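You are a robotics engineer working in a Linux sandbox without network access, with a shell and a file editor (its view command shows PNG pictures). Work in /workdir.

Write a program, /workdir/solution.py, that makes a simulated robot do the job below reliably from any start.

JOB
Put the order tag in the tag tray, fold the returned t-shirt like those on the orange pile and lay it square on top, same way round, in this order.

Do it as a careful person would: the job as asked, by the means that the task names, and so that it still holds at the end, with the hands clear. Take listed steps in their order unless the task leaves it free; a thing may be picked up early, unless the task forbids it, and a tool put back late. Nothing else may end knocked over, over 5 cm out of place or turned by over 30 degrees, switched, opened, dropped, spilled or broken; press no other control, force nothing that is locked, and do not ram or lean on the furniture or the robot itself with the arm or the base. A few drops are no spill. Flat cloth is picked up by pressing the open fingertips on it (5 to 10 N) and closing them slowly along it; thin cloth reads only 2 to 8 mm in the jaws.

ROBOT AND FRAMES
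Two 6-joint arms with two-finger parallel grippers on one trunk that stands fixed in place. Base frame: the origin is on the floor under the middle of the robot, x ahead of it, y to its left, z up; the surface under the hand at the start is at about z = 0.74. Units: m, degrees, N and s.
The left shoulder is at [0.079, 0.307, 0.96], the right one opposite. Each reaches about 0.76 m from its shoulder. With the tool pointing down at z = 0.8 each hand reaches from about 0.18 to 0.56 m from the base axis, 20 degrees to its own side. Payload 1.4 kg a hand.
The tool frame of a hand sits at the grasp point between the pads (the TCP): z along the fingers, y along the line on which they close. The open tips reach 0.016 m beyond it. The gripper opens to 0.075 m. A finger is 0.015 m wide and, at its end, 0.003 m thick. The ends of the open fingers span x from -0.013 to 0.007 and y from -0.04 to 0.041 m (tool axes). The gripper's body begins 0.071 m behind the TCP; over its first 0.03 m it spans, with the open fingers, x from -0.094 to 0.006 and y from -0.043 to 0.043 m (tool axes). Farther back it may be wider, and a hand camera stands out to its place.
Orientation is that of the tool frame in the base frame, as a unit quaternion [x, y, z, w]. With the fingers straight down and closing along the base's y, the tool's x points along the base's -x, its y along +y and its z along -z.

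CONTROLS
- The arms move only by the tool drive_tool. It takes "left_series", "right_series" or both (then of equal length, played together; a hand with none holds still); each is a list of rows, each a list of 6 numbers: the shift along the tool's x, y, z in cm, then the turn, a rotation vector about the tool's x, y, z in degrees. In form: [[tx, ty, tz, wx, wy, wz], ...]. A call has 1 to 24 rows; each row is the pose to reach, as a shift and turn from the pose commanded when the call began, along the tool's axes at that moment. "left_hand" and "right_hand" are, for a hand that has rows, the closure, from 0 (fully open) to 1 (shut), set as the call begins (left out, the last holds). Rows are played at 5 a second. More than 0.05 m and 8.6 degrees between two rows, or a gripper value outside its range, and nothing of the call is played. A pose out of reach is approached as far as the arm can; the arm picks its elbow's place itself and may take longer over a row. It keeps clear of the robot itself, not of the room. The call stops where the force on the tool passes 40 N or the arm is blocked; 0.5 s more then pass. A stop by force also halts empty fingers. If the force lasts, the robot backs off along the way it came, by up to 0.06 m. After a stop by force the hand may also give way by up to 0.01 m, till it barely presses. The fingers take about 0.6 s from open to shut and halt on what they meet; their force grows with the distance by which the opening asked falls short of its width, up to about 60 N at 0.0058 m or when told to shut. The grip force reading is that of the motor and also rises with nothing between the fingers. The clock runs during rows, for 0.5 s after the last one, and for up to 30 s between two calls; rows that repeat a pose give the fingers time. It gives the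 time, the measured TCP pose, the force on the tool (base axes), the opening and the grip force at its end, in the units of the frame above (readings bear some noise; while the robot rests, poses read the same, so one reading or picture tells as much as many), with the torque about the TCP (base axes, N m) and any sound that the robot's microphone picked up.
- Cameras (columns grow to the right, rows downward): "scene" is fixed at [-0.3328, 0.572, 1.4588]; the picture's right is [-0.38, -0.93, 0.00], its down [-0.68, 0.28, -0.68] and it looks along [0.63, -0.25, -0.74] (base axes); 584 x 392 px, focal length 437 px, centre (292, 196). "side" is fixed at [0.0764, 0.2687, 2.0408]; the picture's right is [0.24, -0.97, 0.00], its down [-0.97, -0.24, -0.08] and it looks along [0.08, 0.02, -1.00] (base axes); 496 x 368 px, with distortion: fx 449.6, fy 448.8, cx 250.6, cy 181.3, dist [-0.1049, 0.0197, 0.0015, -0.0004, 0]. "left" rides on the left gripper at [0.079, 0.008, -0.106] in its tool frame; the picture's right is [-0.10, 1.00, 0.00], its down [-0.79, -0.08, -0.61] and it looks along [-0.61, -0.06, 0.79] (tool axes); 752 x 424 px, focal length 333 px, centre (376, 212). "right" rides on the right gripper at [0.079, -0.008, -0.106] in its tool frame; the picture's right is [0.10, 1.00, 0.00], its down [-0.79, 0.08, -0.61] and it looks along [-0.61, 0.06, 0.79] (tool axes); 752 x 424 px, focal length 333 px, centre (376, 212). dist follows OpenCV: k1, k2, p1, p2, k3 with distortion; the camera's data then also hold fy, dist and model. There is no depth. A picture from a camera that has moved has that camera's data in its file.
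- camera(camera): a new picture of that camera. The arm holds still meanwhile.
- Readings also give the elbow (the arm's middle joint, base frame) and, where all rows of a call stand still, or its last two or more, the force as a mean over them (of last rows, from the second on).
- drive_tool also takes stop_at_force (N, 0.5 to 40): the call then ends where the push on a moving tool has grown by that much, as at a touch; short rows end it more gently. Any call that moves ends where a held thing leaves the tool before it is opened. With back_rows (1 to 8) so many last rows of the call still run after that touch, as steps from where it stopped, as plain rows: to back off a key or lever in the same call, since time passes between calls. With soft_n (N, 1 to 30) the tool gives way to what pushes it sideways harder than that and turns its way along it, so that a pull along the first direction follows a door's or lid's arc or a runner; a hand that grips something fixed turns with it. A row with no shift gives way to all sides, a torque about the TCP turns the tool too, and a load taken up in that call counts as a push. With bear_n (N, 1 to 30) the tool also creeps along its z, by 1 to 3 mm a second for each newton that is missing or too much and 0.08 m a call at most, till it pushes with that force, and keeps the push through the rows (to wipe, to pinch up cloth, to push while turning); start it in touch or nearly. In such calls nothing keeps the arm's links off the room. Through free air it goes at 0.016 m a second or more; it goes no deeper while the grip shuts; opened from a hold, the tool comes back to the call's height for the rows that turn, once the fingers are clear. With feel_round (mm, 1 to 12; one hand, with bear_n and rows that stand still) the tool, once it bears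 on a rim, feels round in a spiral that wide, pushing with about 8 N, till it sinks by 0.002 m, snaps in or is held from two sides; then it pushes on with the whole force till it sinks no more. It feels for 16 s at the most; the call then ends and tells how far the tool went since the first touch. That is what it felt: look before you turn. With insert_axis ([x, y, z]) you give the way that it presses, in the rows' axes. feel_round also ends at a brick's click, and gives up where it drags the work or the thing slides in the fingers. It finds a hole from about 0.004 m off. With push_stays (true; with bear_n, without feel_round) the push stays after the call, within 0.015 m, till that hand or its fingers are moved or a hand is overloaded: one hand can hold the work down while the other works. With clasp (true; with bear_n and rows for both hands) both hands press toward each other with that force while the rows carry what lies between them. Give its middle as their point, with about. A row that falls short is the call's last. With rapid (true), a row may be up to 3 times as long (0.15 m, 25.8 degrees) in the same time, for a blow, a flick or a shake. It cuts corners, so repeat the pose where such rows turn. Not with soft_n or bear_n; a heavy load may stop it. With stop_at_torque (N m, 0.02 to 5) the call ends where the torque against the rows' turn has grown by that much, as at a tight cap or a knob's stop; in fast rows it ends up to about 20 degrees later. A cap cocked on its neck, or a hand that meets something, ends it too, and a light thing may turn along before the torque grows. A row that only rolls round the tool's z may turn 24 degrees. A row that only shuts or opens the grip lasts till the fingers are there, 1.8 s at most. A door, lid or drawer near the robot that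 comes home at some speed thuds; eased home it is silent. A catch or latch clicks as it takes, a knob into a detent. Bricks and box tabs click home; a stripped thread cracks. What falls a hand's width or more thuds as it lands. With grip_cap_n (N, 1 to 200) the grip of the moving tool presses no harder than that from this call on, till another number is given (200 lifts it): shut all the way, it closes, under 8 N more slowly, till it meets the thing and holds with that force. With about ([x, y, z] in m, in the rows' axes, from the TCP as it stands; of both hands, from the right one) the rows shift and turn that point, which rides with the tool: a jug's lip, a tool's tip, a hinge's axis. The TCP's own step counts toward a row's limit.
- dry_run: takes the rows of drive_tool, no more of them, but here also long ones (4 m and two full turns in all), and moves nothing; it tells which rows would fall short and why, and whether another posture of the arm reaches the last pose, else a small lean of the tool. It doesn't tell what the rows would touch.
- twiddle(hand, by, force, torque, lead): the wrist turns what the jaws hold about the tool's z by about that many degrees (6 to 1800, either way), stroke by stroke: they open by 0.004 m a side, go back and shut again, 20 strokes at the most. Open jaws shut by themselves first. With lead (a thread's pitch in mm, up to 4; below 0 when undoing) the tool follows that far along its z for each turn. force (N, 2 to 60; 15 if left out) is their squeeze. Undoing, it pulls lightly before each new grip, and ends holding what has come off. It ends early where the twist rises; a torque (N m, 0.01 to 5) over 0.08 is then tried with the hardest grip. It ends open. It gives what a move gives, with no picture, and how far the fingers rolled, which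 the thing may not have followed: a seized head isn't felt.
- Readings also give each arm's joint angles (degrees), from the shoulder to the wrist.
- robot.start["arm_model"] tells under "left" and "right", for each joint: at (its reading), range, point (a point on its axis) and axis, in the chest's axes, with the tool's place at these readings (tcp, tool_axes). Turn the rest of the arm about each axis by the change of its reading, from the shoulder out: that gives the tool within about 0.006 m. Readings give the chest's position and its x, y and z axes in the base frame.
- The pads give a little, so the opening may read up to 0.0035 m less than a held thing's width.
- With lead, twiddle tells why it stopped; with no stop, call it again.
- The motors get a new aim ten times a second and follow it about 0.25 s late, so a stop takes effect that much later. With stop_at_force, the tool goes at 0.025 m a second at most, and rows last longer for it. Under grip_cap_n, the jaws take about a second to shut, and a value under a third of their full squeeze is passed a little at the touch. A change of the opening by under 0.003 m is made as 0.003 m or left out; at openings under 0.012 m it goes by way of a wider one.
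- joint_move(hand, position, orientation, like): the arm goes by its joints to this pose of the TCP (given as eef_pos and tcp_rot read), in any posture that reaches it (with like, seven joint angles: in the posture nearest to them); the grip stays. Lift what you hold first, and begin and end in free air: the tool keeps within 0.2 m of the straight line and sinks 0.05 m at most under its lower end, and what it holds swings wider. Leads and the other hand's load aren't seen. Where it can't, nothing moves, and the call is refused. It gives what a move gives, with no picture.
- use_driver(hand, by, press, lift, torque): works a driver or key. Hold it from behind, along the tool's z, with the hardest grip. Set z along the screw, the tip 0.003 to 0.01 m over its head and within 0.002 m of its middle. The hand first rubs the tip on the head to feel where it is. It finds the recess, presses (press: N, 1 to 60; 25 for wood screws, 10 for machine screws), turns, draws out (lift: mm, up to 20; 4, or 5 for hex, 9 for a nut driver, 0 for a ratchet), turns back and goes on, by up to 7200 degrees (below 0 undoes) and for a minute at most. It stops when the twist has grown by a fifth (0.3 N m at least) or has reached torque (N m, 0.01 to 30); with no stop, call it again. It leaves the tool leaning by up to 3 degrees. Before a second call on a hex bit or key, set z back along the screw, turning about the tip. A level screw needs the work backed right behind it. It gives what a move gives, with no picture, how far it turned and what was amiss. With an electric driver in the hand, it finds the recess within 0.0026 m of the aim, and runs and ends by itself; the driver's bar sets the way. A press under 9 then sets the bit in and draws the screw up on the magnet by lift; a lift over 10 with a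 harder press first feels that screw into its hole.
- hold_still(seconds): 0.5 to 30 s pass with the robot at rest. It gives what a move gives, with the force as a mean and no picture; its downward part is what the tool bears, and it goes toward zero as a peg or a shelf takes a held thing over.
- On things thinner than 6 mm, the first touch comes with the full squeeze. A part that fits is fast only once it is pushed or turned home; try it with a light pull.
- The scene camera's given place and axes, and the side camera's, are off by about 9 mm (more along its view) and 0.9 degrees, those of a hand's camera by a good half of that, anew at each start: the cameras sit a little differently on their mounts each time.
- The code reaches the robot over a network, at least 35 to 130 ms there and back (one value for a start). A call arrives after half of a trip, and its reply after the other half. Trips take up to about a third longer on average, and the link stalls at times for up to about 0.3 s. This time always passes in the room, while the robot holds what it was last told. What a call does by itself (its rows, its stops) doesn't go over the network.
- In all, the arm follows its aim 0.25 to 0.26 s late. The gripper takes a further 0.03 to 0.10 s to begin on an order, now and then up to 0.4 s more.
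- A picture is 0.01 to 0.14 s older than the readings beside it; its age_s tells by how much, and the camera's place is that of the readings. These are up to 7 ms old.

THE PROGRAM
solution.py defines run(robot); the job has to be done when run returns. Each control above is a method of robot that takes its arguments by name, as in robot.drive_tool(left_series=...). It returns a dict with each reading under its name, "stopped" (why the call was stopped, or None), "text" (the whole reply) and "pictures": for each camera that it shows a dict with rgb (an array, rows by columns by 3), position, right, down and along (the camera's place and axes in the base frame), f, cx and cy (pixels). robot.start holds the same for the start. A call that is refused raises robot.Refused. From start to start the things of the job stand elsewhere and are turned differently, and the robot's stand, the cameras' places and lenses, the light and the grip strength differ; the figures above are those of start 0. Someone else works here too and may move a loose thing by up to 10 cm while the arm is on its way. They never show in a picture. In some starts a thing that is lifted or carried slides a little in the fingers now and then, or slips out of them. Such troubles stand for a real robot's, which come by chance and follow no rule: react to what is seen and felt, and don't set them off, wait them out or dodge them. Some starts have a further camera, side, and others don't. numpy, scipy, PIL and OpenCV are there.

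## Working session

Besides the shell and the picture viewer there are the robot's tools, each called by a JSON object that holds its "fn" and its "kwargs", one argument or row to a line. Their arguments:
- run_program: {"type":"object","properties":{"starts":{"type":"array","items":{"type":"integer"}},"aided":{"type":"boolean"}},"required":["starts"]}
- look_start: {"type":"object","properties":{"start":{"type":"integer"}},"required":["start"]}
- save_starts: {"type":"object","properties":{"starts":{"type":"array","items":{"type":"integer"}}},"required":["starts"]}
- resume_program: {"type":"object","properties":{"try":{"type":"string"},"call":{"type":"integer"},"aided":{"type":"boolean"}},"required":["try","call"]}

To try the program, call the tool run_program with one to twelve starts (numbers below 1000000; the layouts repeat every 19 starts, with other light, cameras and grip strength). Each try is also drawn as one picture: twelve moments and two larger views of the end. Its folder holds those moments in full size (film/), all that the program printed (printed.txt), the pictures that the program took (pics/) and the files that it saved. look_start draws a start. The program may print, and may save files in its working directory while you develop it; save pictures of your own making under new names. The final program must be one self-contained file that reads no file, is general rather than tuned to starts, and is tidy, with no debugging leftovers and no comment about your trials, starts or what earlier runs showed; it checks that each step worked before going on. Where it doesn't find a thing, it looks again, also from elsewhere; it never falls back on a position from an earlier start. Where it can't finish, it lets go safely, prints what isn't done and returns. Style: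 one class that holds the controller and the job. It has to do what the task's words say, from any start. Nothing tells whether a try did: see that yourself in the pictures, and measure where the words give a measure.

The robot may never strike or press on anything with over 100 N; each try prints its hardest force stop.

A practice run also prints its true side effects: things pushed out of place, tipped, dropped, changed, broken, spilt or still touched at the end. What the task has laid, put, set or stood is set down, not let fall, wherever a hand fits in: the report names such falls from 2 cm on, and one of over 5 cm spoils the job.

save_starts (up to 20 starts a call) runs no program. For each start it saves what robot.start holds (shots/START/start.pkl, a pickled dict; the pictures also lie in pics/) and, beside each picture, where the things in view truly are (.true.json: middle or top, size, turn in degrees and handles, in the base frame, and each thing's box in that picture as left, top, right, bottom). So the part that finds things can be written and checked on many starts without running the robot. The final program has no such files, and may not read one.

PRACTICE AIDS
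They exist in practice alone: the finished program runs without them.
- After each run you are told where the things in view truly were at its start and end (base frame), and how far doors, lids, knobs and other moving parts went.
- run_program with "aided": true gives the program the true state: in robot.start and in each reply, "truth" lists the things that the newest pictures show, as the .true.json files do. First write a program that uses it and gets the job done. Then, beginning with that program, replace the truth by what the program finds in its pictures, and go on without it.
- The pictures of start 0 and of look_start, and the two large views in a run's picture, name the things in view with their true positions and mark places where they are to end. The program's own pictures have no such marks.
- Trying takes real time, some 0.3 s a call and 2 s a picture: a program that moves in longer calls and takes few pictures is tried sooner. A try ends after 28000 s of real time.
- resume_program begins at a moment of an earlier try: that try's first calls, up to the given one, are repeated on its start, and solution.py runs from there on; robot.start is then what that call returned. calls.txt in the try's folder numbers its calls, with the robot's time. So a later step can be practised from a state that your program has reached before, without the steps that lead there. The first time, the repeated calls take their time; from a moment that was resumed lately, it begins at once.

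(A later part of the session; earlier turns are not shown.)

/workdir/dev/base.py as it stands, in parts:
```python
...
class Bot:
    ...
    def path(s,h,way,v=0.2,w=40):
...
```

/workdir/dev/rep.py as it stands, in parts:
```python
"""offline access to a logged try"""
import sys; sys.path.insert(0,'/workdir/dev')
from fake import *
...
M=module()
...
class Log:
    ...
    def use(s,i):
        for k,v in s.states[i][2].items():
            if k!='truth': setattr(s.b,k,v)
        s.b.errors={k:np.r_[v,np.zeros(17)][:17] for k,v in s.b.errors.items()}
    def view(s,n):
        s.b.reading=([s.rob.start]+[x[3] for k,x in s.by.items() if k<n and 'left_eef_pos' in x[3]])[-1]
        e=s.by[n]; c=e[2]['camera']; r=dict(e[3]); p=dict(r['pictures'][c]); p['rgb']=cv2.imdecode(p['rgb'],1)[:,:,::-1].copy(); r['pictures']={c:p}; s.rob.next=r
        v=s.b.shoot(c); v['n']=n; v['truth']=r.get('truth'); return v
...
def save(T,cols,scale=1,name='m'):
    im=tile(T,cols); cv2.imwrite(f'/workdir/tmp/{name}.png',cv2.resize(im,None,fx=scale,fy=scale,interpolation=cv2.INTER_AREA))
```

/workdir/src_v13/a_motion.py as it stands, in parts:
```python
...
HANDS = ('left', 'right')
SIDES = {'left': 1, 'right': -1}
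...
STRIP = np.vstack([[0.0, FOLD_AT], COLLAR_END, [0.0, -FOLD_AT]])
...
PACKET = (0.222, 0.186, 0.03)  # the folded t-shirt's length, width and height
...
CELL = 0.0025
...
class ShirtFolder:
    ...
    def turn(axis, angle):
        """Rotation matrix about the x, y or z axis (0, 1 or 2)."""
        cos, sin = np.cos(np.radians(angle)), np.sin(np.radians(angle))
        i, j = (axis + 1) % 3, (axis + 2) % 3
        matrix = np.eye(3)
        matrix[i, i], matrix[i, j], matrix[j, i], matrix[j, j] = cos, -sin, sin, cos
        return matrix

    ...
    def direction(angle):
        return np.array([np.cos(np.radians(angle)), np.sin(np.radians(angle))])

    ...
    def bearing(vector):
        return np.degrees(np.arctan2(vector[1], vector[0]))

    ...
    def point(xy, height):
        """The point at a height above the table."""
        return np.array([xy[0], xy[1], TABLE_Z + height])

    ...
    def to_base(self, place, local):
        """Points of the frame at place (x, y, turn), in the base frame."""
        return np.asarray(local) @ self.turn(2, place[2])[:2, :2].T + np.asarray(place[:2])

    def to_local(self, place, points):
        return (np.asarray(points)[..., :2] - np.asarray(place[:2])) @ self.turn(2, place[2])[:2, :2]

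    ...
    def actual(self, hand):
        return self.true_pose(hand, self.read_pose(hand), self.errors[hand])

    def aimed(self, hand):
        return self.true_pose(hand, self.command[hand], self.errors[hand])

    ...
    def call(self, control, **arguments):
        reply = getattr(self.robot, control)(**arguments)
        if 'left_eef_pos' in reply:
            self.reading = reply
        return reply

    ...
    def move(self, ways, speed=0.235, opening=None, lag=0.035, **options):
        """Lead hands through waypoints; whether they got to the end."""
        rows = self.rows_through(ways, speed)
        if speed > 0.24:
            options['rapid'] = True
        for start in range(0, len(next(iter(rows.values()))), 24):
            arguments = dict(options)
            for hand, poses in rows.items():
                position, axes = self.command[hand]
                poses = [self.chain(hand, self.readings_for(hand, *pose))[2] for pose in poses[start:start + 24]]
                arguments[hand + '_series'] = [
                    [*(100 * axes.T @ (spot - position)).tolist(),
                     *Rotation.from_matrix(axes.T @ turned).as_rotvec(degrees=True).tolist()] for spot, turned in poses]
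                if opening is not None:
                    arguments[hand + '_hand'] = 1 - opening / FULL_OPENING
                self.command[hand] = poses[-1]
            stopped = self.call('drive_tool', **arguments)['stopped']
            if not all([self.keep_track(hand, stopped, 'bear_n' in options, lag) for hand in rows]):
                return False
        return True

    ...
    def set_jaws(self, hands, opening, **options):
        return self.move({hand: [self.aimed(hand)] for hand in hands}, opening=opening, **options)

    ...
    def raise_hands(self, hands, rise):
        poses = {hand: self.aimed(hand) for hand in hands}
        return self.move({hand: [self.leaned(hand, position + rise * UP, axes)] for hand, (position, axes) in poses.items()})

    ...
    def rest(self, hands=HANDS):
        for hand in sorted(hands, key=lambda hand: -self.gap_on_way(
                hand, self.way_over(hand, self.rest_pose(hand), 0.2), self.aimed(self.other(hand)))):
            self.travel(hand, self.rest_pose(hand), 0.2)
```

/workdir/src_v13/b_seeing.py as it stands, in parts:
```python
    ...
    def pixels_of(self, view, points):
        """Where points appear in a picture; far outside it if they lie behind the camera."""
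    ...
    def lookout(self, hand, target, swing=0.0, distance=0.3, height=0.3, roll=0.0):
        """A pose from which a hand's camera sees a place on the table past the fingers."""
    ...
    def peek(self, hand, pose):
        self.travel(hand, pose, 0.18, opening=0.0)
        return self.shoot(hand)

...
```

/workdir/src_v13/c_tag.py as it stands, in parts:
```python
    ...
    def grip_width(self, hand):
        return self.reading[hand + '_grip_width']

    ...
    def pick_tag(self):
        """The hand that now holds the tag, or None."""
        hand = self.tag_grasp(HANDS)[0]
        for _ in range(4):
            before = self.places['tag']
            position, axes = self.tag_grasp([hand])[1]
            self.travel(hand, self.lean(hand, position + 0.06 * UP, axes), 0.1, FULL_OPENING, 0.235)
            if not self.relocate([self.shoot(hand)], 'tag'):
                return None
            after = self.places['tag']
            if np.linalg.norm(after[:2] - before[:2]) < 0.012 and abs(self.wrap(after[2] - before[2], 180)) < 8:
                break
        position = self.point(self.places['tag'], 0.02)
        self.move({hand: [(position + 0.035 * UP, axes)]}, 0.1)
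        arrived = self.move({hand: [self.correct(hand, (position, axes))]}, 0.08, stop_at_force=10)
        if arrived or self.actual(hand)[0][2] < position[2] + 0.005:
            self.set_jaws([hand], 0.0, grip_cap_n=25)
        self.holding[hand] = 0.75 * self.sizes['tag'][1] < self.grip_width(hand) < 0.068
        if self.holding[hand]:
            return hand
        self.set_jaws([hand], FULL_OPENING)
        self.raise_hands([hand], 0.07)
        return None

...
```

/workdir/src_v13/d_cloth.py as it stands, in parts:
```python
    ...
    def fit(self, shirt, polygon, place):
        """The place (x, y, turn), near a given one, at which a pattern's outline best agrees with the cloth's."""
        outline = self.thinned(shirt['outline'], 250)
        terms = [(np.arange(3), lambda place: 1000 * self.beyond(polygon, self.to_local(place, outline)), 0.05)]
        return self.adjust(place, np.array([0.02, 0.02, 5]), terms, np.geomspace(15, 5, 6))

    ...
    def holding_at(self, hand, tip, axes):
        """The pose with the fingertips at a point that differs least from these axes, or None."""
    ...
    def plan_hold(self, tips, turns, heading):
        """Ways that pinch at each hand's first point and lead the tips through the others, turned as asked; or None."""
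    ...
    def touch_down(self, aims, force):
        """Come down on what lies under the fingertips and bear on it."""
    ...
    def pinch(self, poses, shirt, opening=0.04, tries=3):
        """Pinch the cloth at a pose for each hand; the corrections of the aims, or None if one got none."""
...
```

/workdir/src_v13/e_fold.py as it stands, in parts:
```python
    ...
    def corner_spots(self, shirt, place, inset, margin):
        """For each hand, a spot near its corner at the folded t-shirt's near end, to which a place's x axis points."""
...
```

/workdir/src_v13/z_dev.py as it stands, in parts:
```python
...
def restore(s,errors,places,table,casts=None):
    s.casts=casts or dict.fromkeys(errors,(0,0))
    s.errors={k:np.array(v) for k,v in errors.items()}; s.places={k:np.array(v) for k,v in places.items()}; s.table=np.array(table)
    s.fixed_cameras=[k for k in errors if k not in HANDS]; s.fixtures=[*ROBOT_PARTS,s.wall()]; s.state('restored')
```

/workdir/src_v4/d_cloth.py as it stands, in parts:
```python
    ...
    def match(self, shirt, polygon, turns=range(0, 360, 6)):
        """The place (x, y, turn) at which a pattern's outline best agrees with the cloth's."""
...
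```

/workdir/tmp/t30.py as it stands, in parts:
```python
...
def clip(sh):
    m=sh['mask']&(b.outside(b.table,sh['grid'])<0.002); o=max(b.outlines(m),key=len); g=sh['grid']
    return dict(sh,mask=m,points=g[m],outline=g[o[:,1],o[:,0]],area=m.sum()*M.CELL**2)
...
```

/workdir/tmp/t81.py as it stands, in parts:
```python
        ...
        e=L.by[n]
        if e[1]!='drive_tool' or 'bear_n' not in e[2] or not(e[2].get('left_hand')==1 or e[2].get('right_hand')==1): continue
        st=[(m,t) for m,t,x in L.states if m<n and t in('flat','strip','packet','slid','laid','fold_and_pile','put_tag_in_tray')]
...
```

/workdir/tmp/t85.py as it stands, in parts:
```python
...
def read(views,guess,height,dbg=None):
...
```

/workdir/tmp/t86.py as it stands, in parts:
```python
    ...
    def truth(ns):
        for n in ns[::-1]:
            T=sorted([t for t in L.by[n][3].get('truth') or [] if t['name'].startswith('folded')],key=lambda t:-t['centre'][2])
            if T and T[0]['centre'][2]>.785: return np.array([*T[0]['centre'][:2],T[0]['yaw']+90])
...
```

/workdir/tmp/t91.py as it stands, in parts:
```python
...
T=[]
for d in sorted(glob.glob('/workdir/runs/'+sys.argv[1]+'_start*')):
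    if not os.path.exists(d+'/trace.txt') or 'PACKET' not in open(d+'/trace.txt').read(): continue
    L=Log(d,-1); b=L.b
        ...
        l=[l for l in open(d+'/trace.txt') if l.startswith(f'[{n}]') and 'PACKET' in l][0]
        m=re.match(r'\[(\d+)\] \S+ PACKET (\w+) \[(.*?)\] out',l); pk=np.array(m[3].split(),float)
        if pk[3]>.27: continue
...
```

```bash
cd /workdir && ls runs | sed 's/_start.*//' | uniq -c | tail -12; cat > tmp/t95.py <<'E'
import sys,re; sys.path.insert(0,'/workdir/dev')
from rep import *
for run in sys.argv[1:]:
  for d in sorted(glob.glob('/workdir/runs/'+run+'_start*')):
    if not os.path.exists(d+'/trace.txt') or 'PACKET' not in open(d+'/trace.txt').read(): continue
    L=Log(d,-1); b=L.b
    for i,(n,tag,x) in enumerate(L.states):
        if tag!='packet': continue
        l=[l for l in open(d+'/trace.txt') if l.startswith(f'[{n}]') and 'PACKET' in l][0]
        m=re.match(r'\[(\d+)\] \S+ PACKET (\w+) \[(.*?)\] out',l); pk=np.array(m[3].split(),float)
        L.use(i); S=[(k,x) for k,t,x in L.data if t=='shirt' and k<=n]
        if len(S)<2: continue
        (k0,s0),(k1,s1)=S[-2:]
        if not s0['truth'] or not s1['truth']: continue
        o=s0['outline']; 
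        # strip frame
        mid=o.mean(0); ax=np.linalg.svd(o-mid)[2][0]; ax*=-np.sign(ax[0]); pl=np.r_[mid-0.21*ax,b.bearing(ax)]
        pl=b.fit({'outline':o},M.STRIP,pl); F=lambda p:np.round(1000*b.to_local(pl,p)).astype(int)
        def tips(k):
            b.reading=L.by[k][3]; return [b.actual(h)[0]+0.015*b.actual(h)[1][:,2] for h in M.HANDS]
        def tilt(k):
            b.reading=L.by[k][3]; return [round(np.degrees(np.arccos(-b.actual(h)[1][2,2]))) for h in M.HANDS]
        C=[k for k in range(k0+1,k1) if k in L.by and L.by[k][1]=='drive_tool']
        cl=[k for k in C if 'grip_cap_n' in L.by[k][2]]
        if not cl: continue
        c=cl[-1]; w=[L.by[c][3][h+'_grip_width'] for h in M.HANDS]
        op=[k for k in C if k>c and 0.7<L.by[k][2].get('left_hand',0)<0.76]
        t0,t1=s0['truth'],s1['truth']; a0=F(s0['outline'])[:,0]; a1=F(s1['outline'])[:,0]
        s=f"{d[-12:]:12s} {n} {m[2][0]} end0 {a0.min()} {a0.max()} neck0 {F(t0['neck'])[0]} pinch {[F(p).tolist() for p in tips(c)]} z {[round(1000*(p[2]-.74)) for p in tips(c)]} tilt {tilt(c)} w {[round(1e4*x) for x in w]}"
        if op and op[0]>c+1:
            r=op[0]; s+=f" rel {[F(p).tolist() for p in tips(r)]} z {[round(1000*(p[2]-.74)) for p in tips(r)]} w {[round(1e4*L.by[r-1][3][h+'_grip_width']) for h in M.HANDS]} str {[int(F(p)[0]) for p in tips(r+1)]} | far {a1.min()} fold {a1.max()} neck {F(t1['neck'])[0]} hem {[int(F(p)[0]) for p in t1['own_corners']]} len {round(1000*pk[3])}"
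        print(s.replace(', ',','),flush=True)
E
cd dev; OMP_NUM_THREADS=1 python ../tmp/t95.py 037 041 042
```

```text
      1 028
      1 029
      1 030
      1 031
     12 032
      1 033
     12 034
      1 035
     12 036
     12 037
     12 041
     12 042
/037_start59 461 F end0 -2 431 neck0 418 pinch [[406,-75],[398,77]] z [3,3] tilt [28,36] w [0,23] rel [[408,-79],[397,77]] z [28,4] w [380,23] str [410,401] | far 0 fold 429 neck 420 hem [6,22,297,315] len 396
/037_start59 487 F end0 -1 427 neck0 418 pinch [[403,-92],[394,84]] z [2,1] tilt [34,28] w [0,23] rel [[403,-94],[394,84]] z [27,2] w [380,23] str [404,395] | far -1 fold 427 neck 418 hem [4,20,295,313] len 394
/037_start59 513 F end0 0 428 neck0 419 pinch [[402,-92],[398,84]] z [2,0] tilt [34,28] w [0,18] rel [[404,-97],[398,84]] z [28,1] w [380,18] str [405,394] | far 0 fold 430 neck 419 hem [6,22,298,314] len 393
/037_start59 539 F end0 -1 430 neck0 419 pinch [[401,-92],[390,84]] z [2,0] tilt [36,28] w [0,21] rel [[401,-97],[387,84]] z [28,1] w [380,21] str [401,389] | far -1 fold 428 neck 418 hem [5,21,297,314] len 397
/037_start59 565 T end0 0 428 neck0 418 pinch [[389,-83],[387,87]] z [2,1] tilt [28,36] w [36,18] rel [[37,-81],[43,84]] z [36,39] w [34,18] str [7,12] | far -5 fold 207 neck 14 hem [9,17,125,119] len 198
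/037_start60 433 T end0 -5 439 neck0 418 pinch [[401,-67],[411,63]] z [4,7] tilt [37,28] w [23,27] rel [[12,-61],[-1,66]] z [31,27] w [23,23] str [-19,-30] | far -39 fold 192 neck -28 hem [0,-3,87,96] len 215
/037_start64 635 F end0 -1 431 neck0 420 pinch [[414,-66],[395,60]] z [5,5] tilt [22,38] w [10,30] rel [[24,-66],[29,64]] z [35,38] w [5,30] str [-4,-3] | far 5 fold 251 neck 128 hem [15,16,132,172] len 227
/037_start66 499 T end0 -2 438 neck0 422 pinch [[396,-55],[404,71]] z [4,1] tilt [37,28] w [30,30] rel [[34,-65],[16,56]] z [29,28] w [29,27] str [3,-15] | far -19 fold 194 neck -5 hem [10,7,121,154] len 202
/037_start68 497 T end0 -18 445 neck0 420 pinch [[401,-61],[403,72]] z [7,7] tilt [37,37] w [22,36] rel [[18,-53],[18,76]] z [36,35] w [22,35] str [-11,-14] | far -28 fold 201 neck -13 hem [-12,21,45,106] len 214
/037_start70 458 T end0 -5 434 neck0 423 pinch [[405,-76],[412,71]] z [5,3] tilt [37,27] w [18,21] rel [[18,-73],[14,68]] z [38,36] w [15,21] str [-13,-14] | far -14 fold 210 neck 5 hem [20,9,149,156] len 209
/037_start75 424 F end0 -2 426 neck0 410 pinch [[395,-69],[395,70]] z [2,3] tilt [36,37] w [0,21] rel [[399,-74],[397,68]] z [29,3] w [381,21] str [401,399] | far 1 fold 427 neck 412 hem [7,15,278,257] len 393
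/037_start75 450 F end0 13 436 neck0 423 pinch [[414,-75],[410,86]] z [-1,2] tilt [36,36] w [0,0] rel [[409,-82],[411,90]] z [26,28] w [381,381] str [411,412] | far 13 fold 436 neck 423 hem [19,25,289,267] len 388
/037_start75 476 F end0 14 437 neck0 424 pinch [[411,-74],[404,84]] z [-1,1] tilt [36,36] w [0,0] rel [[408,-79],[404,88]] z [27,29] w [381,381] str [405,406] | far 14 fold 437 neck 424 hem [20,25,290,267] len 388
/037_start75 502 F end0 13 436 neck0 423 pinch [[409,-74],[404,84]] z [-1,1] tilt [36,36] w [0,14] rel [[402,-80],[402,83]] z [27,2] w [381,14] str [404,402] | far 13 fold 436 neck 423 hem [19,25,289,267] len 386
/037_start75 528 F end0 14 437 neck0 424 pinch [[402,-75],[402,85]] z [0,1] tilt [36,36] w [0,14] rel [[403,-83],[399,83]] z [26,2] w [381,14] str [404,400] | far 14 fold 437 neck 424 hem [20,26,290,267] len 386
/037_start75 791 T end0 -4 436 neck0 422 pinch [[398,-64],[413,70]] z [3,3] tilt [37,28] w [18,18] rel [[19,-59],[9,65]] z [34,35] w [18,18] str [-15,-20] | far -9 fold 196 neck 10 hem [1,8,140,100] len 192
/041_start77 455 F end0 -6 436 neck0 419 pinch [[403,-67],[410,67]] z [11,5] tilt [29,22] w [20,18] rel [[18,-66],[18,74]] z [36,35] w [20,18] str [-13,-13] | far -22 fold 206 neck -6 hem [-1,10,120,149] len 206
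/041_start78 426 T end0 -5 435 neck0 421 pinch [[409,-68],[411,52]] z [2,7] tilt [37,37] w [24,20] rel [[13,-78],[9,58]] z [39,40] w [24,18] str [-16,-21] | far -29 fold 201 neck -9 hem [13,9,102,154] len 216
/041_start79 430 F end0 -7 440 neck0 420 pinch [[405,-57],[392,58]] z [6,7] tilt [29,36] w [27,29] rel [[16,-60],[23,68]] z [28,28] w [25,29] str [-14,-7] | far -49 fold 184 neck -18 hem [7,-2,92,91] len 214
/041_start80 322 F end0 -5 438 neck0 426 pinch [[415,-50],[410,70]] z [1,5] tilt [13,36] w [21,24] rel [[4,-57],[12,75]] z [34,33] w [21,24] str [-26,-20] | far -61 fold 180 neck -44 hem [12,16,125,111] len 224
/041_start80 637 F end0 -10 440 neck0 430 pinch [[405,-64],[412,64]] z [3,6] tilt [37,37] w [6,33] rel [[405,-73],[415,63]] z [28,7] w [375,33] str [406,418] | far -3 fold 430 neck 425 hem [4,46,354,350] len 376
/041_start80 662 F end0 -2 431 neck0 425 pinch [[400,-56],[411,54]] z [4,7] tilt [37,37] w [0,36] rel [[403,-63],[413,53]] z [28,7] w [411,36] str [404,415] | far 3 fold 433 neck 428 hem [9,51,357,354] len 368
/041_start80 687 F end0 1 430 neck0 424 pinch [[400,-50],[406,45]] z [4,4] tilt [36,13] w [0,24] rel [[405,-57],[410,46]] z [28,4] w [441,24] str [405,410] | far 2 fold 435 neck 428 hem [9,49,360,358] len 374
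/041_start80 712 F end0 -1 430 neck0 424 pinch [[393,-47],[401,35]] z [4,4] tilt [36,13] w [24,33] rel [[10,-55],[25,41]] z [29,29] w [24,30] str [-22,-7] | far -29 fold 178 neck -12 hem [-1,23,35,87] len 189
/041_start81 397 F end0 -8 444 neck0 427 pinch [[425,-50],[407,66]] z [4,8] tilt [21,28] w [16,24] rel [[4,-60],[17,69]] z [33,38] w [14,22] str [-27,-13] | far -59 fold 186 neck -24 hem [5,4,111,97] len 217
/041_start81 622 F end0 -10 436 neck0 423 pinch [[409,-64],[397,64]] z [5,7] tilt [28,36] w [0,32] rel [[412,-69],[400,63]] z [27,7] w [381,32] str [411,405] | far -5 fold 436 neck 423 hem [21,16,333,337] len 414
/041_start81 647 F end0 -10 432 neck0 422 pinch [[411,-63],[392,61]] z [6,9] tilt [37,37] w [0,38] rel [[412,-69],[395,60]] z [27,8] w [405,38] str [413,400] | far -10 fold 434 neck 424 hem [21,20,337,336] len 414
/041_start81 672 F end0 -10 434 neck0 423 pinch [[407,-55],[394,54]] z [6,9] tilt [37,37] w [19,30] rel [[13,-74],[24,52]] z [35,36] w [19,27] str [-17,-5] | far -20 fold 197 neck 34 hem [19,17,148,95] len 207
/041_start81 697 T end0 92 313 neck0 147 pinch [[284,-54],[274,52]] z [10,15] tilt [38,32] w [78,41] rel [[337,-54],[350,55]] z [32,30] w [73,38] str [308,325] | far 144 fold 370 neck 157 hem [194,194,325,268] len 212
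/041_start83 466 F end0 -3 436 neck0 428 pinch [[415,-61],[401,64]] z [3,3] tilt [21,37] w [30,22] rel [[21,-68],[15,76]] z [33,35] w [24,22] str [-9,-17] | far -16 fold 203 neck -2 hem [20,26,102,131] len 201
/041_start83 491 T end0 91 311 neck0 108 pinch [[291,-77],[292,64]] z [5,8] tilt [22,38] w [72,36] rel [[345,-82],[353,66]] z [32,31] w [68,32] str [319,326] | far 154 fold 384 neck 176 hem [196,202,280,302] len 203
/041_start83 753 F end0 91 315 neck0 110 pinch [[289,-76],[278,64]] z [0,1] tilt [21,36] w [0,0]
/041_start89 448 F end0 -10 440 neck0 423 pinch [[406,-61],[418,72]] z [6,6] tilt [37,27] w [22,0] rel [[406,-60],[421,75]] z [7,27] w [22,380] str [410,421] | far -2 fold 438 neck 424 hem [9,31,347,328] len 393
/041_start89 473 T end0 -3 437 neck0 423 pinch [[398,-59],[413,61]] z [7,7] tilt [37,37] w [16,16] rel [[26,-58],[8,76]] z [38,35] w [10,12] str [-7,-22] | far -12 fold 204 neck 16 hem [5,22,136,144] len 206
/041_start91 345 F end0 -7 433 neck0 413 pinch [[403,-58],[402,63]] z [2,2] tilt [37,29] w [27,29] rel [[14,-70],[14,73]] z [36,37] w [27,27] str [-17,-15] | far -30 fold 198 neck -24 hem [14,-1,112,131] len 208
/041_start94 430 T end0 -8 440 neck0 428 pinch [[395,-52],[406,58]] z [2,8] tilt [37,29] w [22,22] rel [[21,-59],[24,67]] z [28,30] w [22,22] str [-12,-7] | far -20 fold 201 neck -3 hem [10,11,108,129] len 205
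042_start103 933 F end0 -11 442 neck0 423 pinch [[402,-64],[420,43]] z [6,1] tilt [36,5] w [16,24] rel [[-13,-50],[-15,80]] z [33,30] w [16,20] str [-44,-46] | far -78 fold 167 neck -63 hem [-6,2,70,102] len 226
042_start104 341 T end0 -8 434 neck0 426 pinch [[388,-50],[392,55]] z [7,2] tilt [37,21] w [27,43] rel [[23,-57],[27,69]] z [37,34] w [26,40] str [-6,-2] | far -60 fold 182 neck -39 hem [2,17,71,97] len 222
042_start105 423 F end0 -6 439 neck0 421 pinch [[407,-61],[418,40]] z [2,1] tilt [28,13] w [20,40] rel [[-25,-69],[-22,57]] z [32,28] w [20,36] str [-53,-51] | far -116 fold 155 neck -99 hem [6,9,36,88] len 248
042_start106 299 T end0 -10 439 neck0 423 pinch [[408,-53],[419,61]] z [7,7] tilt [30,21] w [28,31] rel [[-10,-67],[-22,78]] z [35,36] w [22,28] str [-38,-50] | far -89 fold 158 neck -48 hem [-1,16,15,25] len 234
042_start106 840 F end0 -13 443 neck0 422 pinch [[421,-54],[416,55]] z [5,7] tilt [13,29] w [31,25] rel [[-21,-60],[-12,77]] z [38,35] w [25,19] str [-49,-42] | far -102 fold 161 neck -88 hem [-6,6,28,46] len 249
042_start106 1122 T end0 -5 440 neck0 417 pinch [[405,-70],[396,67]] z [6,8] tilt [20,37] w [28,31] rel [[-13,-75],[1,84]] z [37,33] w [28,25] str [-43,-28] | far -48 fold 180 neck -36 hem [-4,-1,61,121] len 213
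042_start107 359 T end0 -7 440 neck0 428 pinch [[417,-39],[416,61]] z [1,5] tilt [5,28] w [22,24] rel [[-24,-43],[-13,84]] z [33,33] w [19,19] str [-54,-42] | far -46 fold 191 neck -27 hem [5,18,109,123] len 218
042_start108 361 T end0 -7 435 neck0 430 pinch [[412,-61],[416,48]] z [2,5] tilt [29,21] w [32,35] rel [[-11,-78],[-15,61]] z [35,34] w [30,30] str [-40,-45] | far -88 fold 155 neck -24 hem [16,7,39,28] len 228
042_start108 831 T end0 -3 436 neck0 429 pinch [[411,-59],[418,58]] z [0,3] tilt [19,13] w [25,37] rel [[-13,-72],[-15,70]] z [41,37] w [25,35] str [-36,-43] | far -107 fold 162 neck -84 hem [10,11,30,33] len 244
042_start108 1310 T end0 -3 443 neck0 427 pinch [[409,-62],[413,58]] z [1,3] tilt [28,13] w [21,32] rel [[-11,-75],[-10,72]] z [36,36] w [16,30] str [-41,-41] | far -90 fold 166 neck -56 hem [13,15,83,95] len 225
042_start109 490 F end0 -18 438 neck0 420 pinch [[400,-70],[412,63]] z [2,8] tilt [28,13] w [0,23] rel [[406,-75],[412,61]] z [28,10] w [380,23] str [408,412] | far -14 fold 438 neck 422 hem [19,-6,328,346] len 421
042_start109 516 F end0 -18 435 neck0 419 pinch [[403,-57],[398,62]] z [1,11] tilt [13,28] w [0,17] rel [[407,-63],[399,61]] z [28,12] w [409,17] str [409,400] | far -19 fold 435 neck 419 hem [17,-10,327,348] len 420
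042_start109 541 F end0 -20 434 neck0 417 pinch [[402,-51],[389,47]] z [3,12] tilt [21,37] w [17,29] rel [[-2,-74],[13,49]] z [34,38] w [15,29] str [-30,-17] | far -43 fold 170 neck 1 hem [5,-16,54,37] len 199
042_start109 773 F end0 -4 432 neck0 416 pinch [[401,-71],[407,70]] z [-1,10] tilt [2,22] w [4,25] rel [[407,-71],[411,72]] z [30,10] w [382,25] str [406,410] | far 0 fold 432 neck 420 hem [13,16,322,353] len 421
042_start109 798 F end0 -5 427 neck0 416 pinch [[405,-57],[402,61]] z [4,11] tilt [30,22] w [25,23] rel [[-7,-70],[0,73]] z [37,34] w [21,23] str [-36,-32] | far -95 fold 156 neck -32 hem [9,4,14,0] len 214
042_start110 387 F end0 -6 443 neck0 416 pinch [[411,-58],[415,48]] z [2,0] tilt [28,5] w [23,23] rel [[-26,-73],[-18,60]] z [34,33] w [23,23] str [-54,-47] | far -92 fold 168 neck -79 hem [-10,-9,38,60] len 234
042_start110 685 F end0 -5 441 neck0 415 pinch [[407,-60],[413,46]] z [2,2] tilt [29,13] w [0,20] rel [[407,-66],[418,48]] z [28,2] w [378,20] str [406,417] | far -2 fold 438 neck 417 hem [0,-5,338,332] len 423
042_start110 710 T end0 -4 439 neck0 416 pinch [[424,-51],[416,36]] z [0,2] tilt [21,21] w [43,27] rel [[-6,-59],[-5,51]] z [33,35] w [39,27] str [-36,-33] | far -122 fold 142 neck -63 hem [-2,-8,-64,-90] len 241
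042_start111 452 T end0 -4 442 neck0 422 pinch [[419,-62],[414,49]] z [0,5] tilt [12,28] w [21,24] rel [[-21,-62],[-18,75]] z [30,33] w [14,24] str [-53,-48] | far -89 fold 169 neck -77 hem [-1,2,47,46] len 241
042_start111 861 F end0 -5 439 neck0 420 pinch [[406,-62],[421,37]] z [3,4] tilt [37,13] w [0,28] rel [[410,-70],[421,36]] z [28,5] w [381,28] str [411,424] | far -2 fold 438 neck 423 hem [0,12,363,311] len 387
042_start111 886 T end0 -5 435 neck0 420 pinch [[413,-48],[407,45]] z [2,5] tilt [22,28] w [14,42] rel [[-9,-68],[-17,44]] z [30,31] w [10,38] str [-38,-45] | far -79 fold 164 neck -37 hem [-9,1,47,52] len 225
042_start112 389 F end0 -9 437 neck0 438 pinch [[396,-76],[415,59]] z [4,3] tilt [20,22] w [32,25] rel [[1,-86],[-15,72]] z [36,36] w [32,25] str [-27,-45] | far -99 fold 167 neck -56 hem [20,15,68,134] len 229
042_start112 641 F end0 -6 437 neck0 437 pinch [[400,-65],[412,53]] z [6,4] tilt [28,13] w [4,25] rel [[405,-71],[417,55]] z [28,4] w [382,25] str [406,416] | far -4 fold 434 neck 440 hem [19,33,355,346] len 417
042_start112 667 F end0 -4 433 neck0 437 pinch [[413,-41],[403,58]] z [4,6] tilt [21,29] w [0,18] rel [[415,-47],[408,59]] z [28,6] w [407,18] str [417,409] | far -4 fold 433 neck 441 hem [20,31,353,350] len 422
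042_start112 693 F end0 -7 431 neck0 438 pinch [[408,-40],[401,46]] z [5,6] tilt [21,29] w [0,25] rel [[413,-47],[406,47]] z [26,6] w [443,25] str [414,409] | far -5 fold 435 neck 441 hem [20,31,357,350] len 424
042_start112 718 F end0 -7 433 neck0 439 pinch [[411,-30],[395,49]] z [6,6] tilt [30,29] w [29,29] rel [[-4,-44],[-11,56]] z [37,38] w [25,25] str [-33,-38] | far -84 fold 154 neck -11 hem [20,25,50,6] len 221
042_start112 975 F end0 -10 434 neck0 440 pinch [[418,-60],[405,52]] z [5,5] tilt [21,19] w [18,14] rel [[-13,-68],[-1,70]] z [36,33] w [18,14] str [-41,-31] | far -76 fold 165 neck -38 hem [5,10,146,76] len 211
/042_start95 670 F end0 -2 427 neck0 417 pinch [[410,-56],[388,59]] z [3,6] tilt [29,37] w [0,26] rel [[413,-60],[391,56]] z [25,6] w [380,26] str [414,389] | far 7 fold 429 neck 421 hem [93,61,327,343] len 397
/042_start95 695 F end0 -4 417 neck0 410 pinch [[394,-49],[381,54]] z [3,6] tilt [30,38] w [13,18] rel [[18,-64],[17,62]] z [36,34] w [0,18] str [-11,-14] | far -10 fold 215 neck 77 hem [85,33,169,149] len 199
/042_start95 992 T end0 -3 434 neck0 429 pinch [[398,-54],[397,57]] z [4,7] tilt [30,20] w [31,26] rel [[27,-54],[12,69]] z [34,35] w [18,23] str [-5,-16] | far -42 fold 187 neck -19 hem [24,25,109,93] len 211
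/042_start96 464 F end0 -3 435 neck0 424 pinch [[395,-66],[416,60]] z [7,8] tilt [37,22] w [0,5] rel [[397,-74],[421,62]] z [26,27] w [380,382] str [398,422] | far 0 fold 434 neck 428 hem [16,13,304,273] len 410
/042_start96 489 F end0 -3 430 neck0 424 pinch [[396,-60],[413,53]] z [7,9] tilt [37,30] w [0,26] rel [[399,-66],[416,51]] z [27,9] w [406,26] str [400,417] | far 2 fold 434 neck 429 hem [17,14,312,276] len 409
/042_start96 515 F end0 0 431 neck0 427 pinch [[397,-51],[412,45]] z [7,9] tilt [28,30] w [16,31] rel [[-4,-55],[-1,56]] z [34,34] w [16,31] str [-32,-31] | far -74 fold 180 neck -48 hem [15,13,70,153] len 224
```

```bash
cd /workdir && cat > tmp/t96.py <<'E'
import sys,re; sys.path.insert(0,'/workdir/dev')
from rep import *
T=[]
for a in sys.argv[1:]:
    r,n=a.split(':'); n=int(n); d='/workdir/runs/'+r
    L=Log(d,-1); b=L.b
    i=[i for i,s in enumerate(L.states) if s[0]==n and s[1]=='packet'][0]; L.use(i)
    S=[(k,x) for k,t,x in L.data if t=='shirt' and k<=n]; (k0,s0),(k1,s1)=S[-2:]
    c=[k for k in range(k0+1,k1) if k in L.by and 'grip_cap_n' in L.by[k][2]][-1]
    shots=[k for k in L.shots if k0<k<c]
    for h in ['left']:
        v=L.view([k for k in shots if L.by[k][2]['camera']==h][-1]); im=v['rgb'][:,:,::-1].copy()
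        for k,col in((c-1,(255,0,0)),(c,(0,255,0))):
            b.reading=L.by[k][3]; p,ax=b.actual(h); w=b.reading[h+'_grip_width']
            for sy in(-1,1):
                P=np.array([p+ax@[x,sy*(w/2+y),0.016] for x,y in((-.013,0),(.007,0),(.007,.003),(-.013,.003))])
                cv2.polylines(im,[b.pixels_of(v,P).astype('i4')],True,col,1)
        im=im[60:424,176:576].copy()
        cv2.putText(im,f"{r[:3]} {r[9:]} {n} w={L.by[c][3][h+'_grip_width']} f={np.round(L.by[c-1][3][h+'_wrist_force'][2])},{np.round(L.by[c][3][h+'_wrist_force'][2])}",(2,14),0,.5,(255,255,255),2); T.append(im)
save(T,4)
E
cd dev; OMP_NUM_THREADS=1 python ../tmp/t96.py 042_start109:490 042_start109:516 042_start109:541 042_start109:773 042_start112:641 042_start112:667 042_start112:693 042_start112:718 042_start95:670 042_start96:464 042_start110:685 042_start111:861 042_start106:299 042_start104:341 042_start108:361 042_start110:387
```

```text
(no output)
```

View /workdir/tmp/m.png

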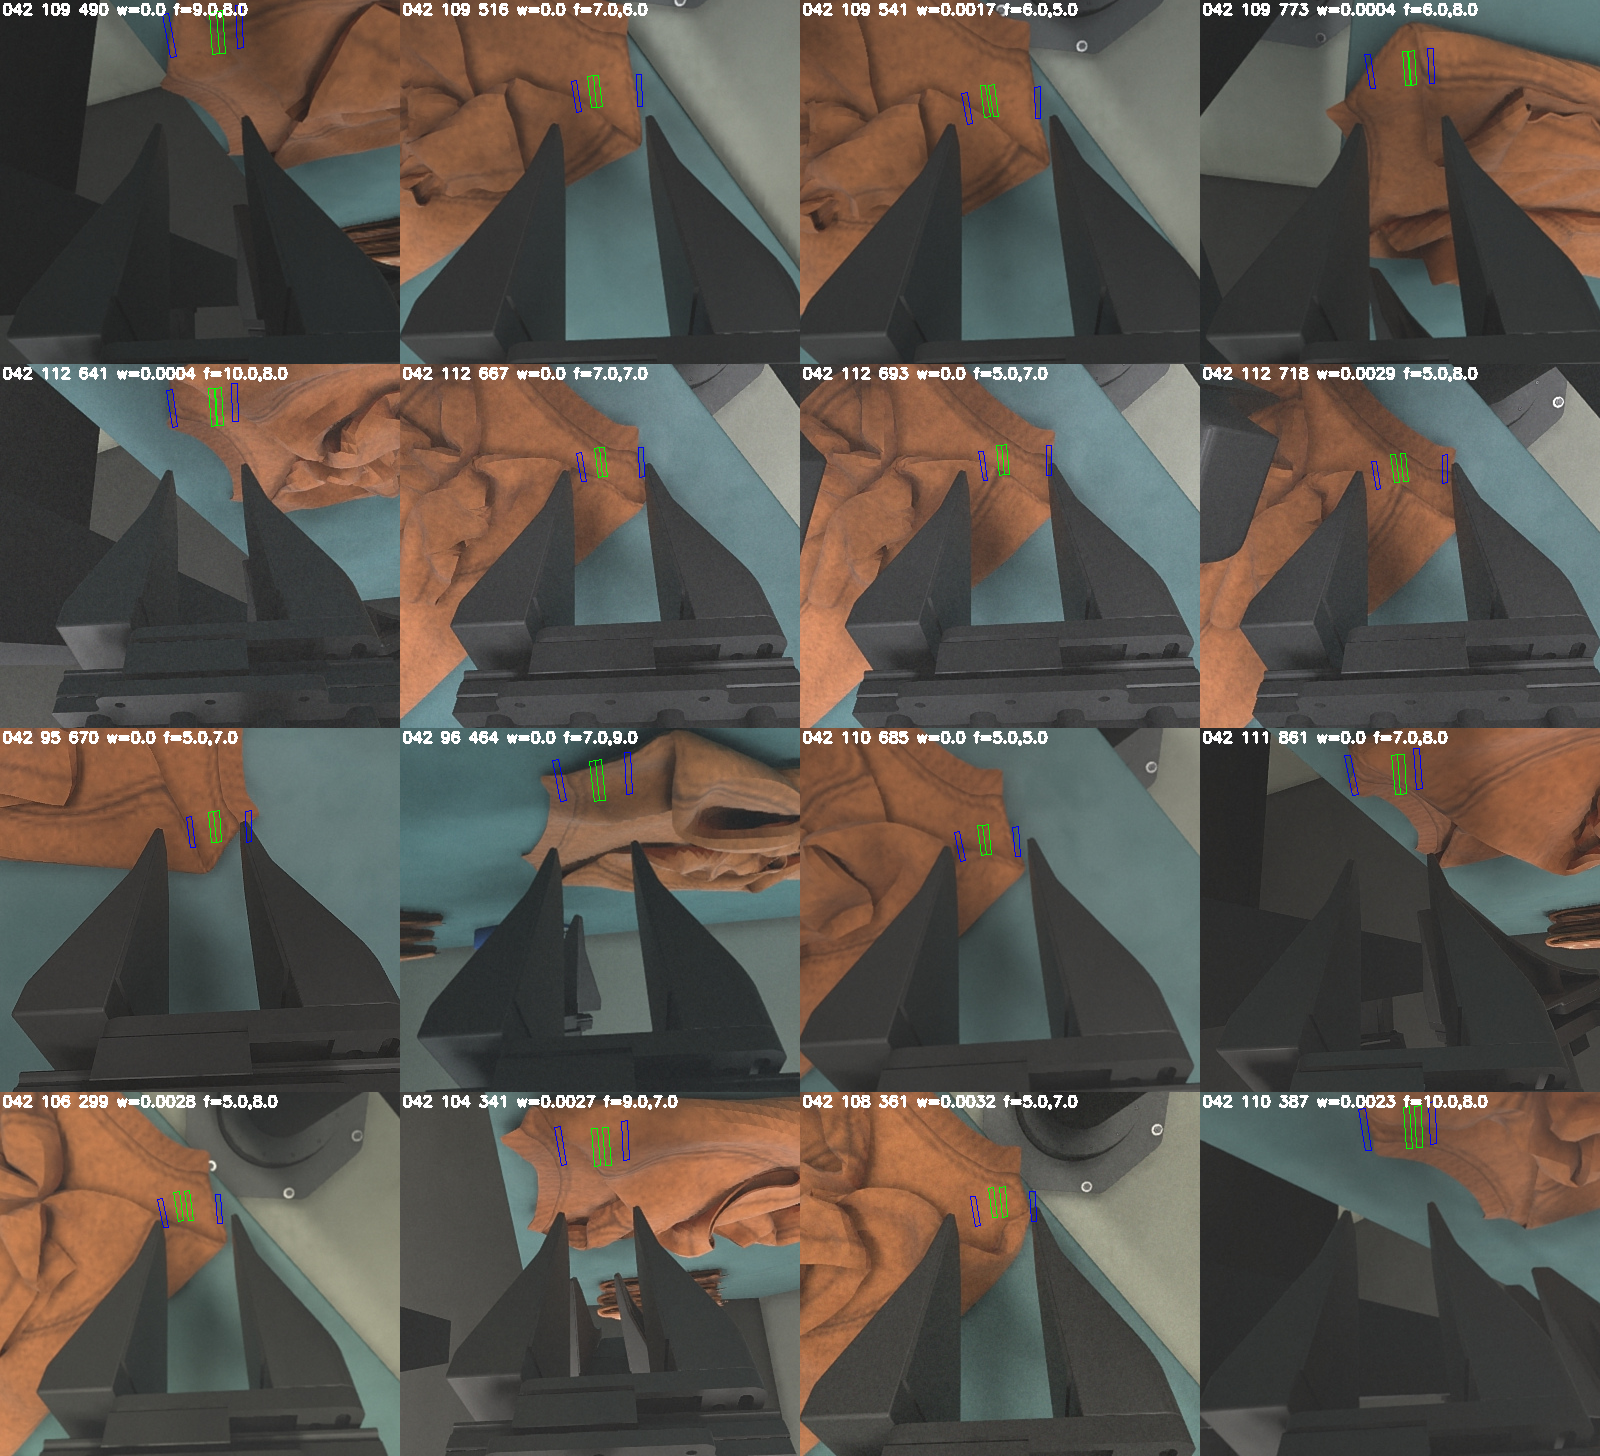

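```bash
cd /workdir && cat dev/st.py mk.sh; cat src/x13.py | cut -c1-250; grep -n "STRIP" runs/042_start109/trace.txt; sed -n 460,470p runs/042_start109/calls.txt | cut -c1-200
```

```text
from rep import *
b=Log('/workdir/runs/'+sys.argv[1],-1).b; r=lambda d:{k:np.round(v,4).tolist() for k,v in d.items()}
print('STATE=',(r(b.errors),r(b.places),np.round(b.table,4).tolist()))
#!/bin/bash
cd /workdir; cat src/[a-h]_*.py src/z_dev.py "$@" > solution.py; python -m py_compile solution.py
def main(s):
    import re
    s.fixtures=[]; rng=np.random.default_rng(1); out=[]
    s.move({h:[s.raised(h,60*SIDES[h],0.24,0.3)] for h in HANDS})
    home={h:s.command[h] for h in HANDS}; J0={h:s.joints_for(h,*home[h]) for h in HANDS}
    def pose(h,lo=(0.22,-0.3),hi=(0.72,0.3)):
        while True:
            xy=rng.uniform(lo,hi); z=0.015+(rng.random()<0.5)*rng.uniform(0,0.25)+(rng.random()<0.15)*0.25; p=s.point(xy,z); az=s.azimuth(h,p)
            if rng.random()<0.6: A=s.attitude(az+np.clip(rng.normal()*35,-105,105),rng.uniform(-20,50))
            else: A=s.attitude(az,rng.uniform(0,50))@s.turn(2,rng.normal()*40)
            r=s.lean(h,p,A)
            if r: return r
    def rows(h,P):
        p,R=home[h]; return [[*(R.T@(q-p)*100).tolist(),*Rotation.from_matrix(R.T@Q).as_rotvec(degrees=True).tolist()] for q,Q in P]
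    def go(h,P,n):
        j=s.joints_for(h,*P); W=[s.chain(h,J0[h]+t*(j-J0[h]))[2] for t in np.linspace(0,1,n+1)[1:]]; return W
    def ask(kind,W):
        try: r=s.robot.dry_run(**{h+'_series':rows(h,W[h]) for h in W})
        except s.robot.Refused as e: r={'text':'refused '+str(e)}
        out.append((kind,W,r['text']))
    while len(out)<900:
        P={h:pose(h) for h in HANDS}
        if not -0.09<s.arms_gap(P)<0.0 or min(p[0][0] for p in P.values())<0.28: continue
        a=HANDS[rng.integers(2)]; o=s.other(a); j=s.joints_for(a,*P[a])
        if rng.random()<0.5: far=j+[35*SIDES[a],0,0,0,0,0]
        else:
            up=s.lean(a,P[a][0]+0.17*UP,P[a][1])
            if not up: continue
            far=s.joints_for(a,*up)
        if s.arms_gap({a:s.chain(a,far)[2],o:P[o]})<0.04: continue
        app=[s.chain(a,far+t*(j-far))[2] for t in np.linspace(0,1,17)]
        W={o:go(o,P[o],4)+[P[o]]*20,a:[home[a]]*4+go(a,app[0],4)+app[1:]}
        ask('arms',W)
    while len(out)<1400:
        h=HANDS[rng.integers(2)]; P=pose(h,(0.36,-0.35),(0.4,0.35))
        if P[0][2]>1.0: continue
        app=[s.lean(h,P[0]-[t,0,0],P[1]) for t in np.linspace(0,0.22,21)]
        if all(app): ask('body',{h:go(h,app[0],4)+app[1:]})
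    while len(out)<1500:
        h=HANDS[rng.integers(2)]; az=rng.uniform(-60,60); t=rng.uniform(20,50)
        app=[(s.point(BASE[h][:2]+r*s.direction(az),0.012),s.attitude(az,t)) for r in np.linspace(0.5,0.7,21)]
        ask('far',{h:go(h,app[0],4)+app[1:]})
    pickle.dump(out,open('dry.pkl','wb'))
71:[465] t=714/2923 STRIP
123:[747] t=1132/4348 STRIP
460 710.1 s camera
461 711.7 s drive_tool
462 711.8 s camera
463 714.2 s drive_tool
464 714.5 s camera
465 714.5 s camera
466 720.9 s drive_tool
467 723.2 s drive_tool
468 723.3 s camera
469 723.4 s camera
470 724.4 s drive_tool
```

```bash
cd /workdir && cat > dev/st2.py <<'E'
"""st2.py RUN_startN call: STATE and OUTLINE at a 'strip' state"""
from rep import *
L=Log('/workdir/runs/'+sys.argv[1],-1); n=int(sys.argv[2]); i=[i for i,s in enumerate(L.states) if s[0]==n][0]; L.use(i); b=L.b
r=lambda d:{k:np.round(v,4).tolist() for k,v in d.items()}
print('STATE=',(r(b.errors),r(b.places),np.round(b.table,4).tolist(),{k:np.round(v,3).tolist() for k,v in b.casts.items()}))
x=[x for k,t,x in L.data if t=='shirt' and k<=n][-1]
print('OUTLINE=',np.round(x['outline'],5).tolist())
E
cat > src/xl.py <<'E'
def chart_of(s,outline):
    grid=s.grid((-0.1,-0.9),(1.0,0.8),CELL); o=np.array(outline); ij=np.round((o-grid[0,0])/CELL).astype('i4')
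    mask=cv2.fillPoly(np.zeros(grid.shape[:2],'u1'),[ij[:,::-1].copy()],1)>0
    return {'grid':grid,'mask':mask,'points':grid[mask],'print':np.zeros((0,2)),'views':[],'outline':o,'middle':grid[mask].mean(0),'area':mask.sum()*CELL**2,'height':0.005}
def strip_place(s,sh):
    o=sh['outline']; mid=o.mean(0); ax=np.linalg.svd(o-mid)[2][0]; ax*=-np.sign(ax[0])
    return s.fit(sh,STRIP,np.r_[mid-0.21*ax,s.bearing(ax)])
def snap(s,pl,tag,cams=('left',)):
    for c in cams: s.call('camera',camera=c)
    t=s.truth.get('returned t-shirt'); F=lambda p:np.round(1000*s.to_local(pl,p)).astype(int).tolist()
    tips=[s.actual(h)[0]+0.015*s.actual(h)[1][:,2] for h in HANDS]
    print(tag,s.n,'tips',[F(p)+[round(1000*(p[2]-.74))] for p in tips],'w',[round(1e4*s.grip_width(h)) for h in HANDS],'f',[round(s.reading[h+'_wrist_force'][2]) for h in HANDS],
          t and ('neck',F(t['neck']),round(1000*(t['neck'][2]-.74)),'box',sorted(p[0] for p in F(t['corners'])),'top',round(1000*(t['top_z']-.74))))
def half(s,sh,pl,inset=.018,margin=.019,opening=.03,force=6,pre=0,span=.422,wide=1.13,splay=15,angle=45,rest=.025,stroke=.03,rel=.02,staged=False,arch=.3,cams=('left',),fold=True,look=True):
    spots=s.corner_spots(sh,pl,inset,margin); onward=pl[2]+180
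    goals={h:s.to_base(pl,s.to_local(pl,p)*[-1,wide]+[span,0]) for h,p in spots.items()}
    shares,lifts=np.array([0,0.04,0.2,0.4,0.6,0.8,1]),arch*np.array([0,0.22,0.66,1,1,0.6,0]); tips={}
    for h,spot in spots.items():
        run,low=goals[h]-spot,rest+angle/6000
        tips[h]=[s.point(spot+a*run,l*np.linalg.norm(run)+a*low) for a,l in zip(shares,lifts)]+[s.point(goals[h]+stroke*s.direction(onward+SIDES[h]*splay),low)]
    T=lambda a:s.turn(2,onward)@s.turn(1,a)@s.turn(2,-onward)
    ways=s.plan_hold(tips,[T(a*angle) for a in (*shares,1)],onward+90)
    poses={h:s.holding_at(h,tips[h][0],T(-pre)@ways[h][0][1]) for h in HANDS}
    def close(aims,f):
        s.holding.update(dict.fromkeys(aims,True)); s.touch_down(aims,force); snap(s,pl,'touch',cams)
        if staged:
            s.set_jaws(aims,staged,bear_n=force,grip_cap_n=60); s.move({h:[s.aimed(h)]*3 for h in aims},bear_n=force); snap(s,pl,'half',cams)
        s.set_jaws(aims,0.0,bear_n=force,grip_cap_n=60); snap(s,pl,'shut',cams)
    s.close_on_cloth=close
    shifts=s.pinch(poses,sh,opening,1)
    if not shifts or not fold: return
    ways={h:[(p+np.r_[np.clip(shifts[h],-.008,.008),0],a) for p,a in w] for h,w in ways.items()}
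    s.move({h:w[1:-1] for h,w in ways.items()},0.15); snap(s,pl,'over',cams)
    s.set_jaws(HANDS,rel); snap(s,pl,'open',cams)
    s.move({h:w[-1:] for h,w in ways.items()},0.1); snap(s,pl,'stroked',cams)
    s.holding.update(dict.fromkeys(HANDS,False)); s.raise_hands(HANDS,0.07); snap(s,pl,'raised',cams)
    s.set_jaws(HANDS,0.0); snap(s,pl,'shut',cams)
    if look:
        s.rest(); snap(s,pl,'rest',['scene']); 
        s.peek('left',s.lookout('left',s.to_base(pl,(.08,0)),12,.2))
E
cd dev && OMP_NUM_THREADS=1 python st2.py 042_start109 465 > ../src/s109.py; cd ..; cat > src/x14.py <<'E'
def main(s):
    restore(s,*STATE); sh=chart_of(s,OUTLINE); pl=strip_place(s,sh)
    half(s,sh,pl,pre=8,cams=('left','right'))
E
./mk.sh src/s109.py src/xl.py src/x14.py; cat dev/fake.py | head -60; grep -n "def lookout" -A14 src/b_seeing.py;  grep -n "def grid" -A8 src/b_seeing.py
```

```text
"""kinematic stand-in for the robot, to check that the code runs"""
import sys,pickle,numpy as np,importlib.util,os,cv2
from scipy.spatial.transform import Rotation as Rot
def module():
    spec=importlib.util.spec_from_file_location('sol','/workdir/solution.py'); m=importlib.util.module_from_spec(spec); spec.loader.exec_module(m); return m
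class Fake:
    class Refused(Exception): pass
    def __init__(s,start): s.start=start; s.r=dict(start); s.t=0
    def drive_tool(s,**k):
        for h in('left','right'):
            if h+'_series' in k:
                rows=np.array(k[h+'_series']); assert 1<=len(rows)<=24
                f=3 if k.get('rapid') else 1; A=np.vstack([np.zeros(6),rows])
                assert np.linalg.norm(np.diff(A[:,:3],axis=0),axis=1).max()<=5*f
                R=Rot.from_rotvec(A[:,3:],degrees=True); assert np.degrees((R[:-1].inv()*R[1:]).magnitude()).max()<=8.6*f
                R0=Rot.from_quat(s.r[h+'_tcp_rot']); s.r[h+'_eef_pos']=np.array(s.r[h+'_eef_pos'])+R0.apply(rows[-1,:3]/100); s.r[h+'_tcp_rot']=(R0*R[-1]).as_quat(); n=len(rows)
        s.r['time_s']+=n/5+.5; s.r['stopped']=None; return dict(s.r)
    def camera(s,camera): return dict(s.r,pictures={camera:s.start['pictures'][camera]})
if __name__=='__main__':
    m=module(); os.chdir('/workdir/tmp')
    for n in sys.argv[1:]:
        m.run(Fake(pickle.load(open(f'/workdir/shots/{n}/start.pkl','rb')))); print(open('trace.txt').read())
307:    def lookout(self, hand, target, swing=0.0, distance=0.3, height=0.3, roll=0.0):
308-        """A pose from which a hand's camera sees a place on the table past the fingers."""
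309-        limits = (-62, 115) if hand == 'left' else (-115, 62)
310-        azimuth, far = np.clip(self.azimuth(hand, target) + swing, *limits), self.radius(hand, target)
311-        for radius in np.arange(np.clip(far - distance, np.clip(far - 0.12, 0.17, 0.23), 0.4), 0.16, -0.03):
312-            tilt = self.bearing((height, far - radius)) - self.bearing((height, distance))
313-            pose = self.raised(hand, azimuth, radius, height, roll, max(tilt, 0))
314-            if pose:
315-                return pose
316-        return self.rest_pose(hand)
317-
318-    def peek(self, hand, pose):
319-        self.travel(hand, pose, 0.18, opening=0.0)
320-        return self.shoot(hand)
321-
93:    def grid(low, high, step):
94-        return np.dstack(np.meshgrid(np.arange(low[0], high[0], step), np.arange(low[1], high[1], step), indexing='ij'))
95-
96-    @staticmethod
97-    def morph(mask, operation, size):
98-        kernel = cv2.getStructuringElement(cv2.MORPH_ELLIPSE, (size, size))
99-        return cv2.morphologyEx(mask.astype(np.uint8), operation, kernel) > 0
100-
101-    @staticmethod
```

{"fn": "resume_program", "kwargs": {
  "try": "042_start109",
  "call": 463,
  "aided": true
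}}

```text
start 109: the program ran to its end; ended at 734 s after 14 calls; force stops 0; side effects: rn tray was pushed out of place; rn tee is still touched; picture: runs/043_start109/film.png
truly, at the start (base frame, m): order tag middle [0.307, 0.264, 0.749], turned -46.0 degrees; tray top [0.52, 0.24, 0.744], turned -90.0 degrees; returned t-shirt middle [0.52, -0.15, 0.762], its own corners (two of the hem, then the upper outer ends) [[0.465, -0.158, 0.743], [0.525, -0.146, 0.742], [0.533, -0.219, 0.741], [0.51, -0.027, 0.741]], the middle of its top edge [0.574, -0.13, 0.742], 22% lying open; tag tray middle [0.52, 0.24, 0.757], turned -90.0 degrees
truly, at the end (base frame, m): order tag middle [0.525, 0.407, 0.753], turned -93.0 degrees; tray top [0.523, 0.406, 0.744], turned -90.0 degrees; returned t-shirt middle [0.437, 0.028, 0.748], its own corners (two of the hem, then the upper outer ends) [[0.644, 0.05, 0.761], [0.667, -0.003, 0.761], [0.334, 0.043, 0.758], [0.317, 0.096, 0.759]], the middle of its top edge [0.24, 0.012, 0.742], 48% lying open; tag tray middle [0.523, 0.406, 0.757], turned -90.0 degrees
touch 9 tips [[405, -73, 2], [415, 67, 8]] w [298, 298] f [10, 7] ('neck', [419, 7], 2, 'box', [-7, 5, 406, 427], 'top', 38)
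shut 12 tips [[400, -69, 1], [411, 63, 7]] w [0, 21] f [8, 8] ('neck', [421, 9], 2, 'box', [-7, 5, 386, 410], 'top', 36)
```

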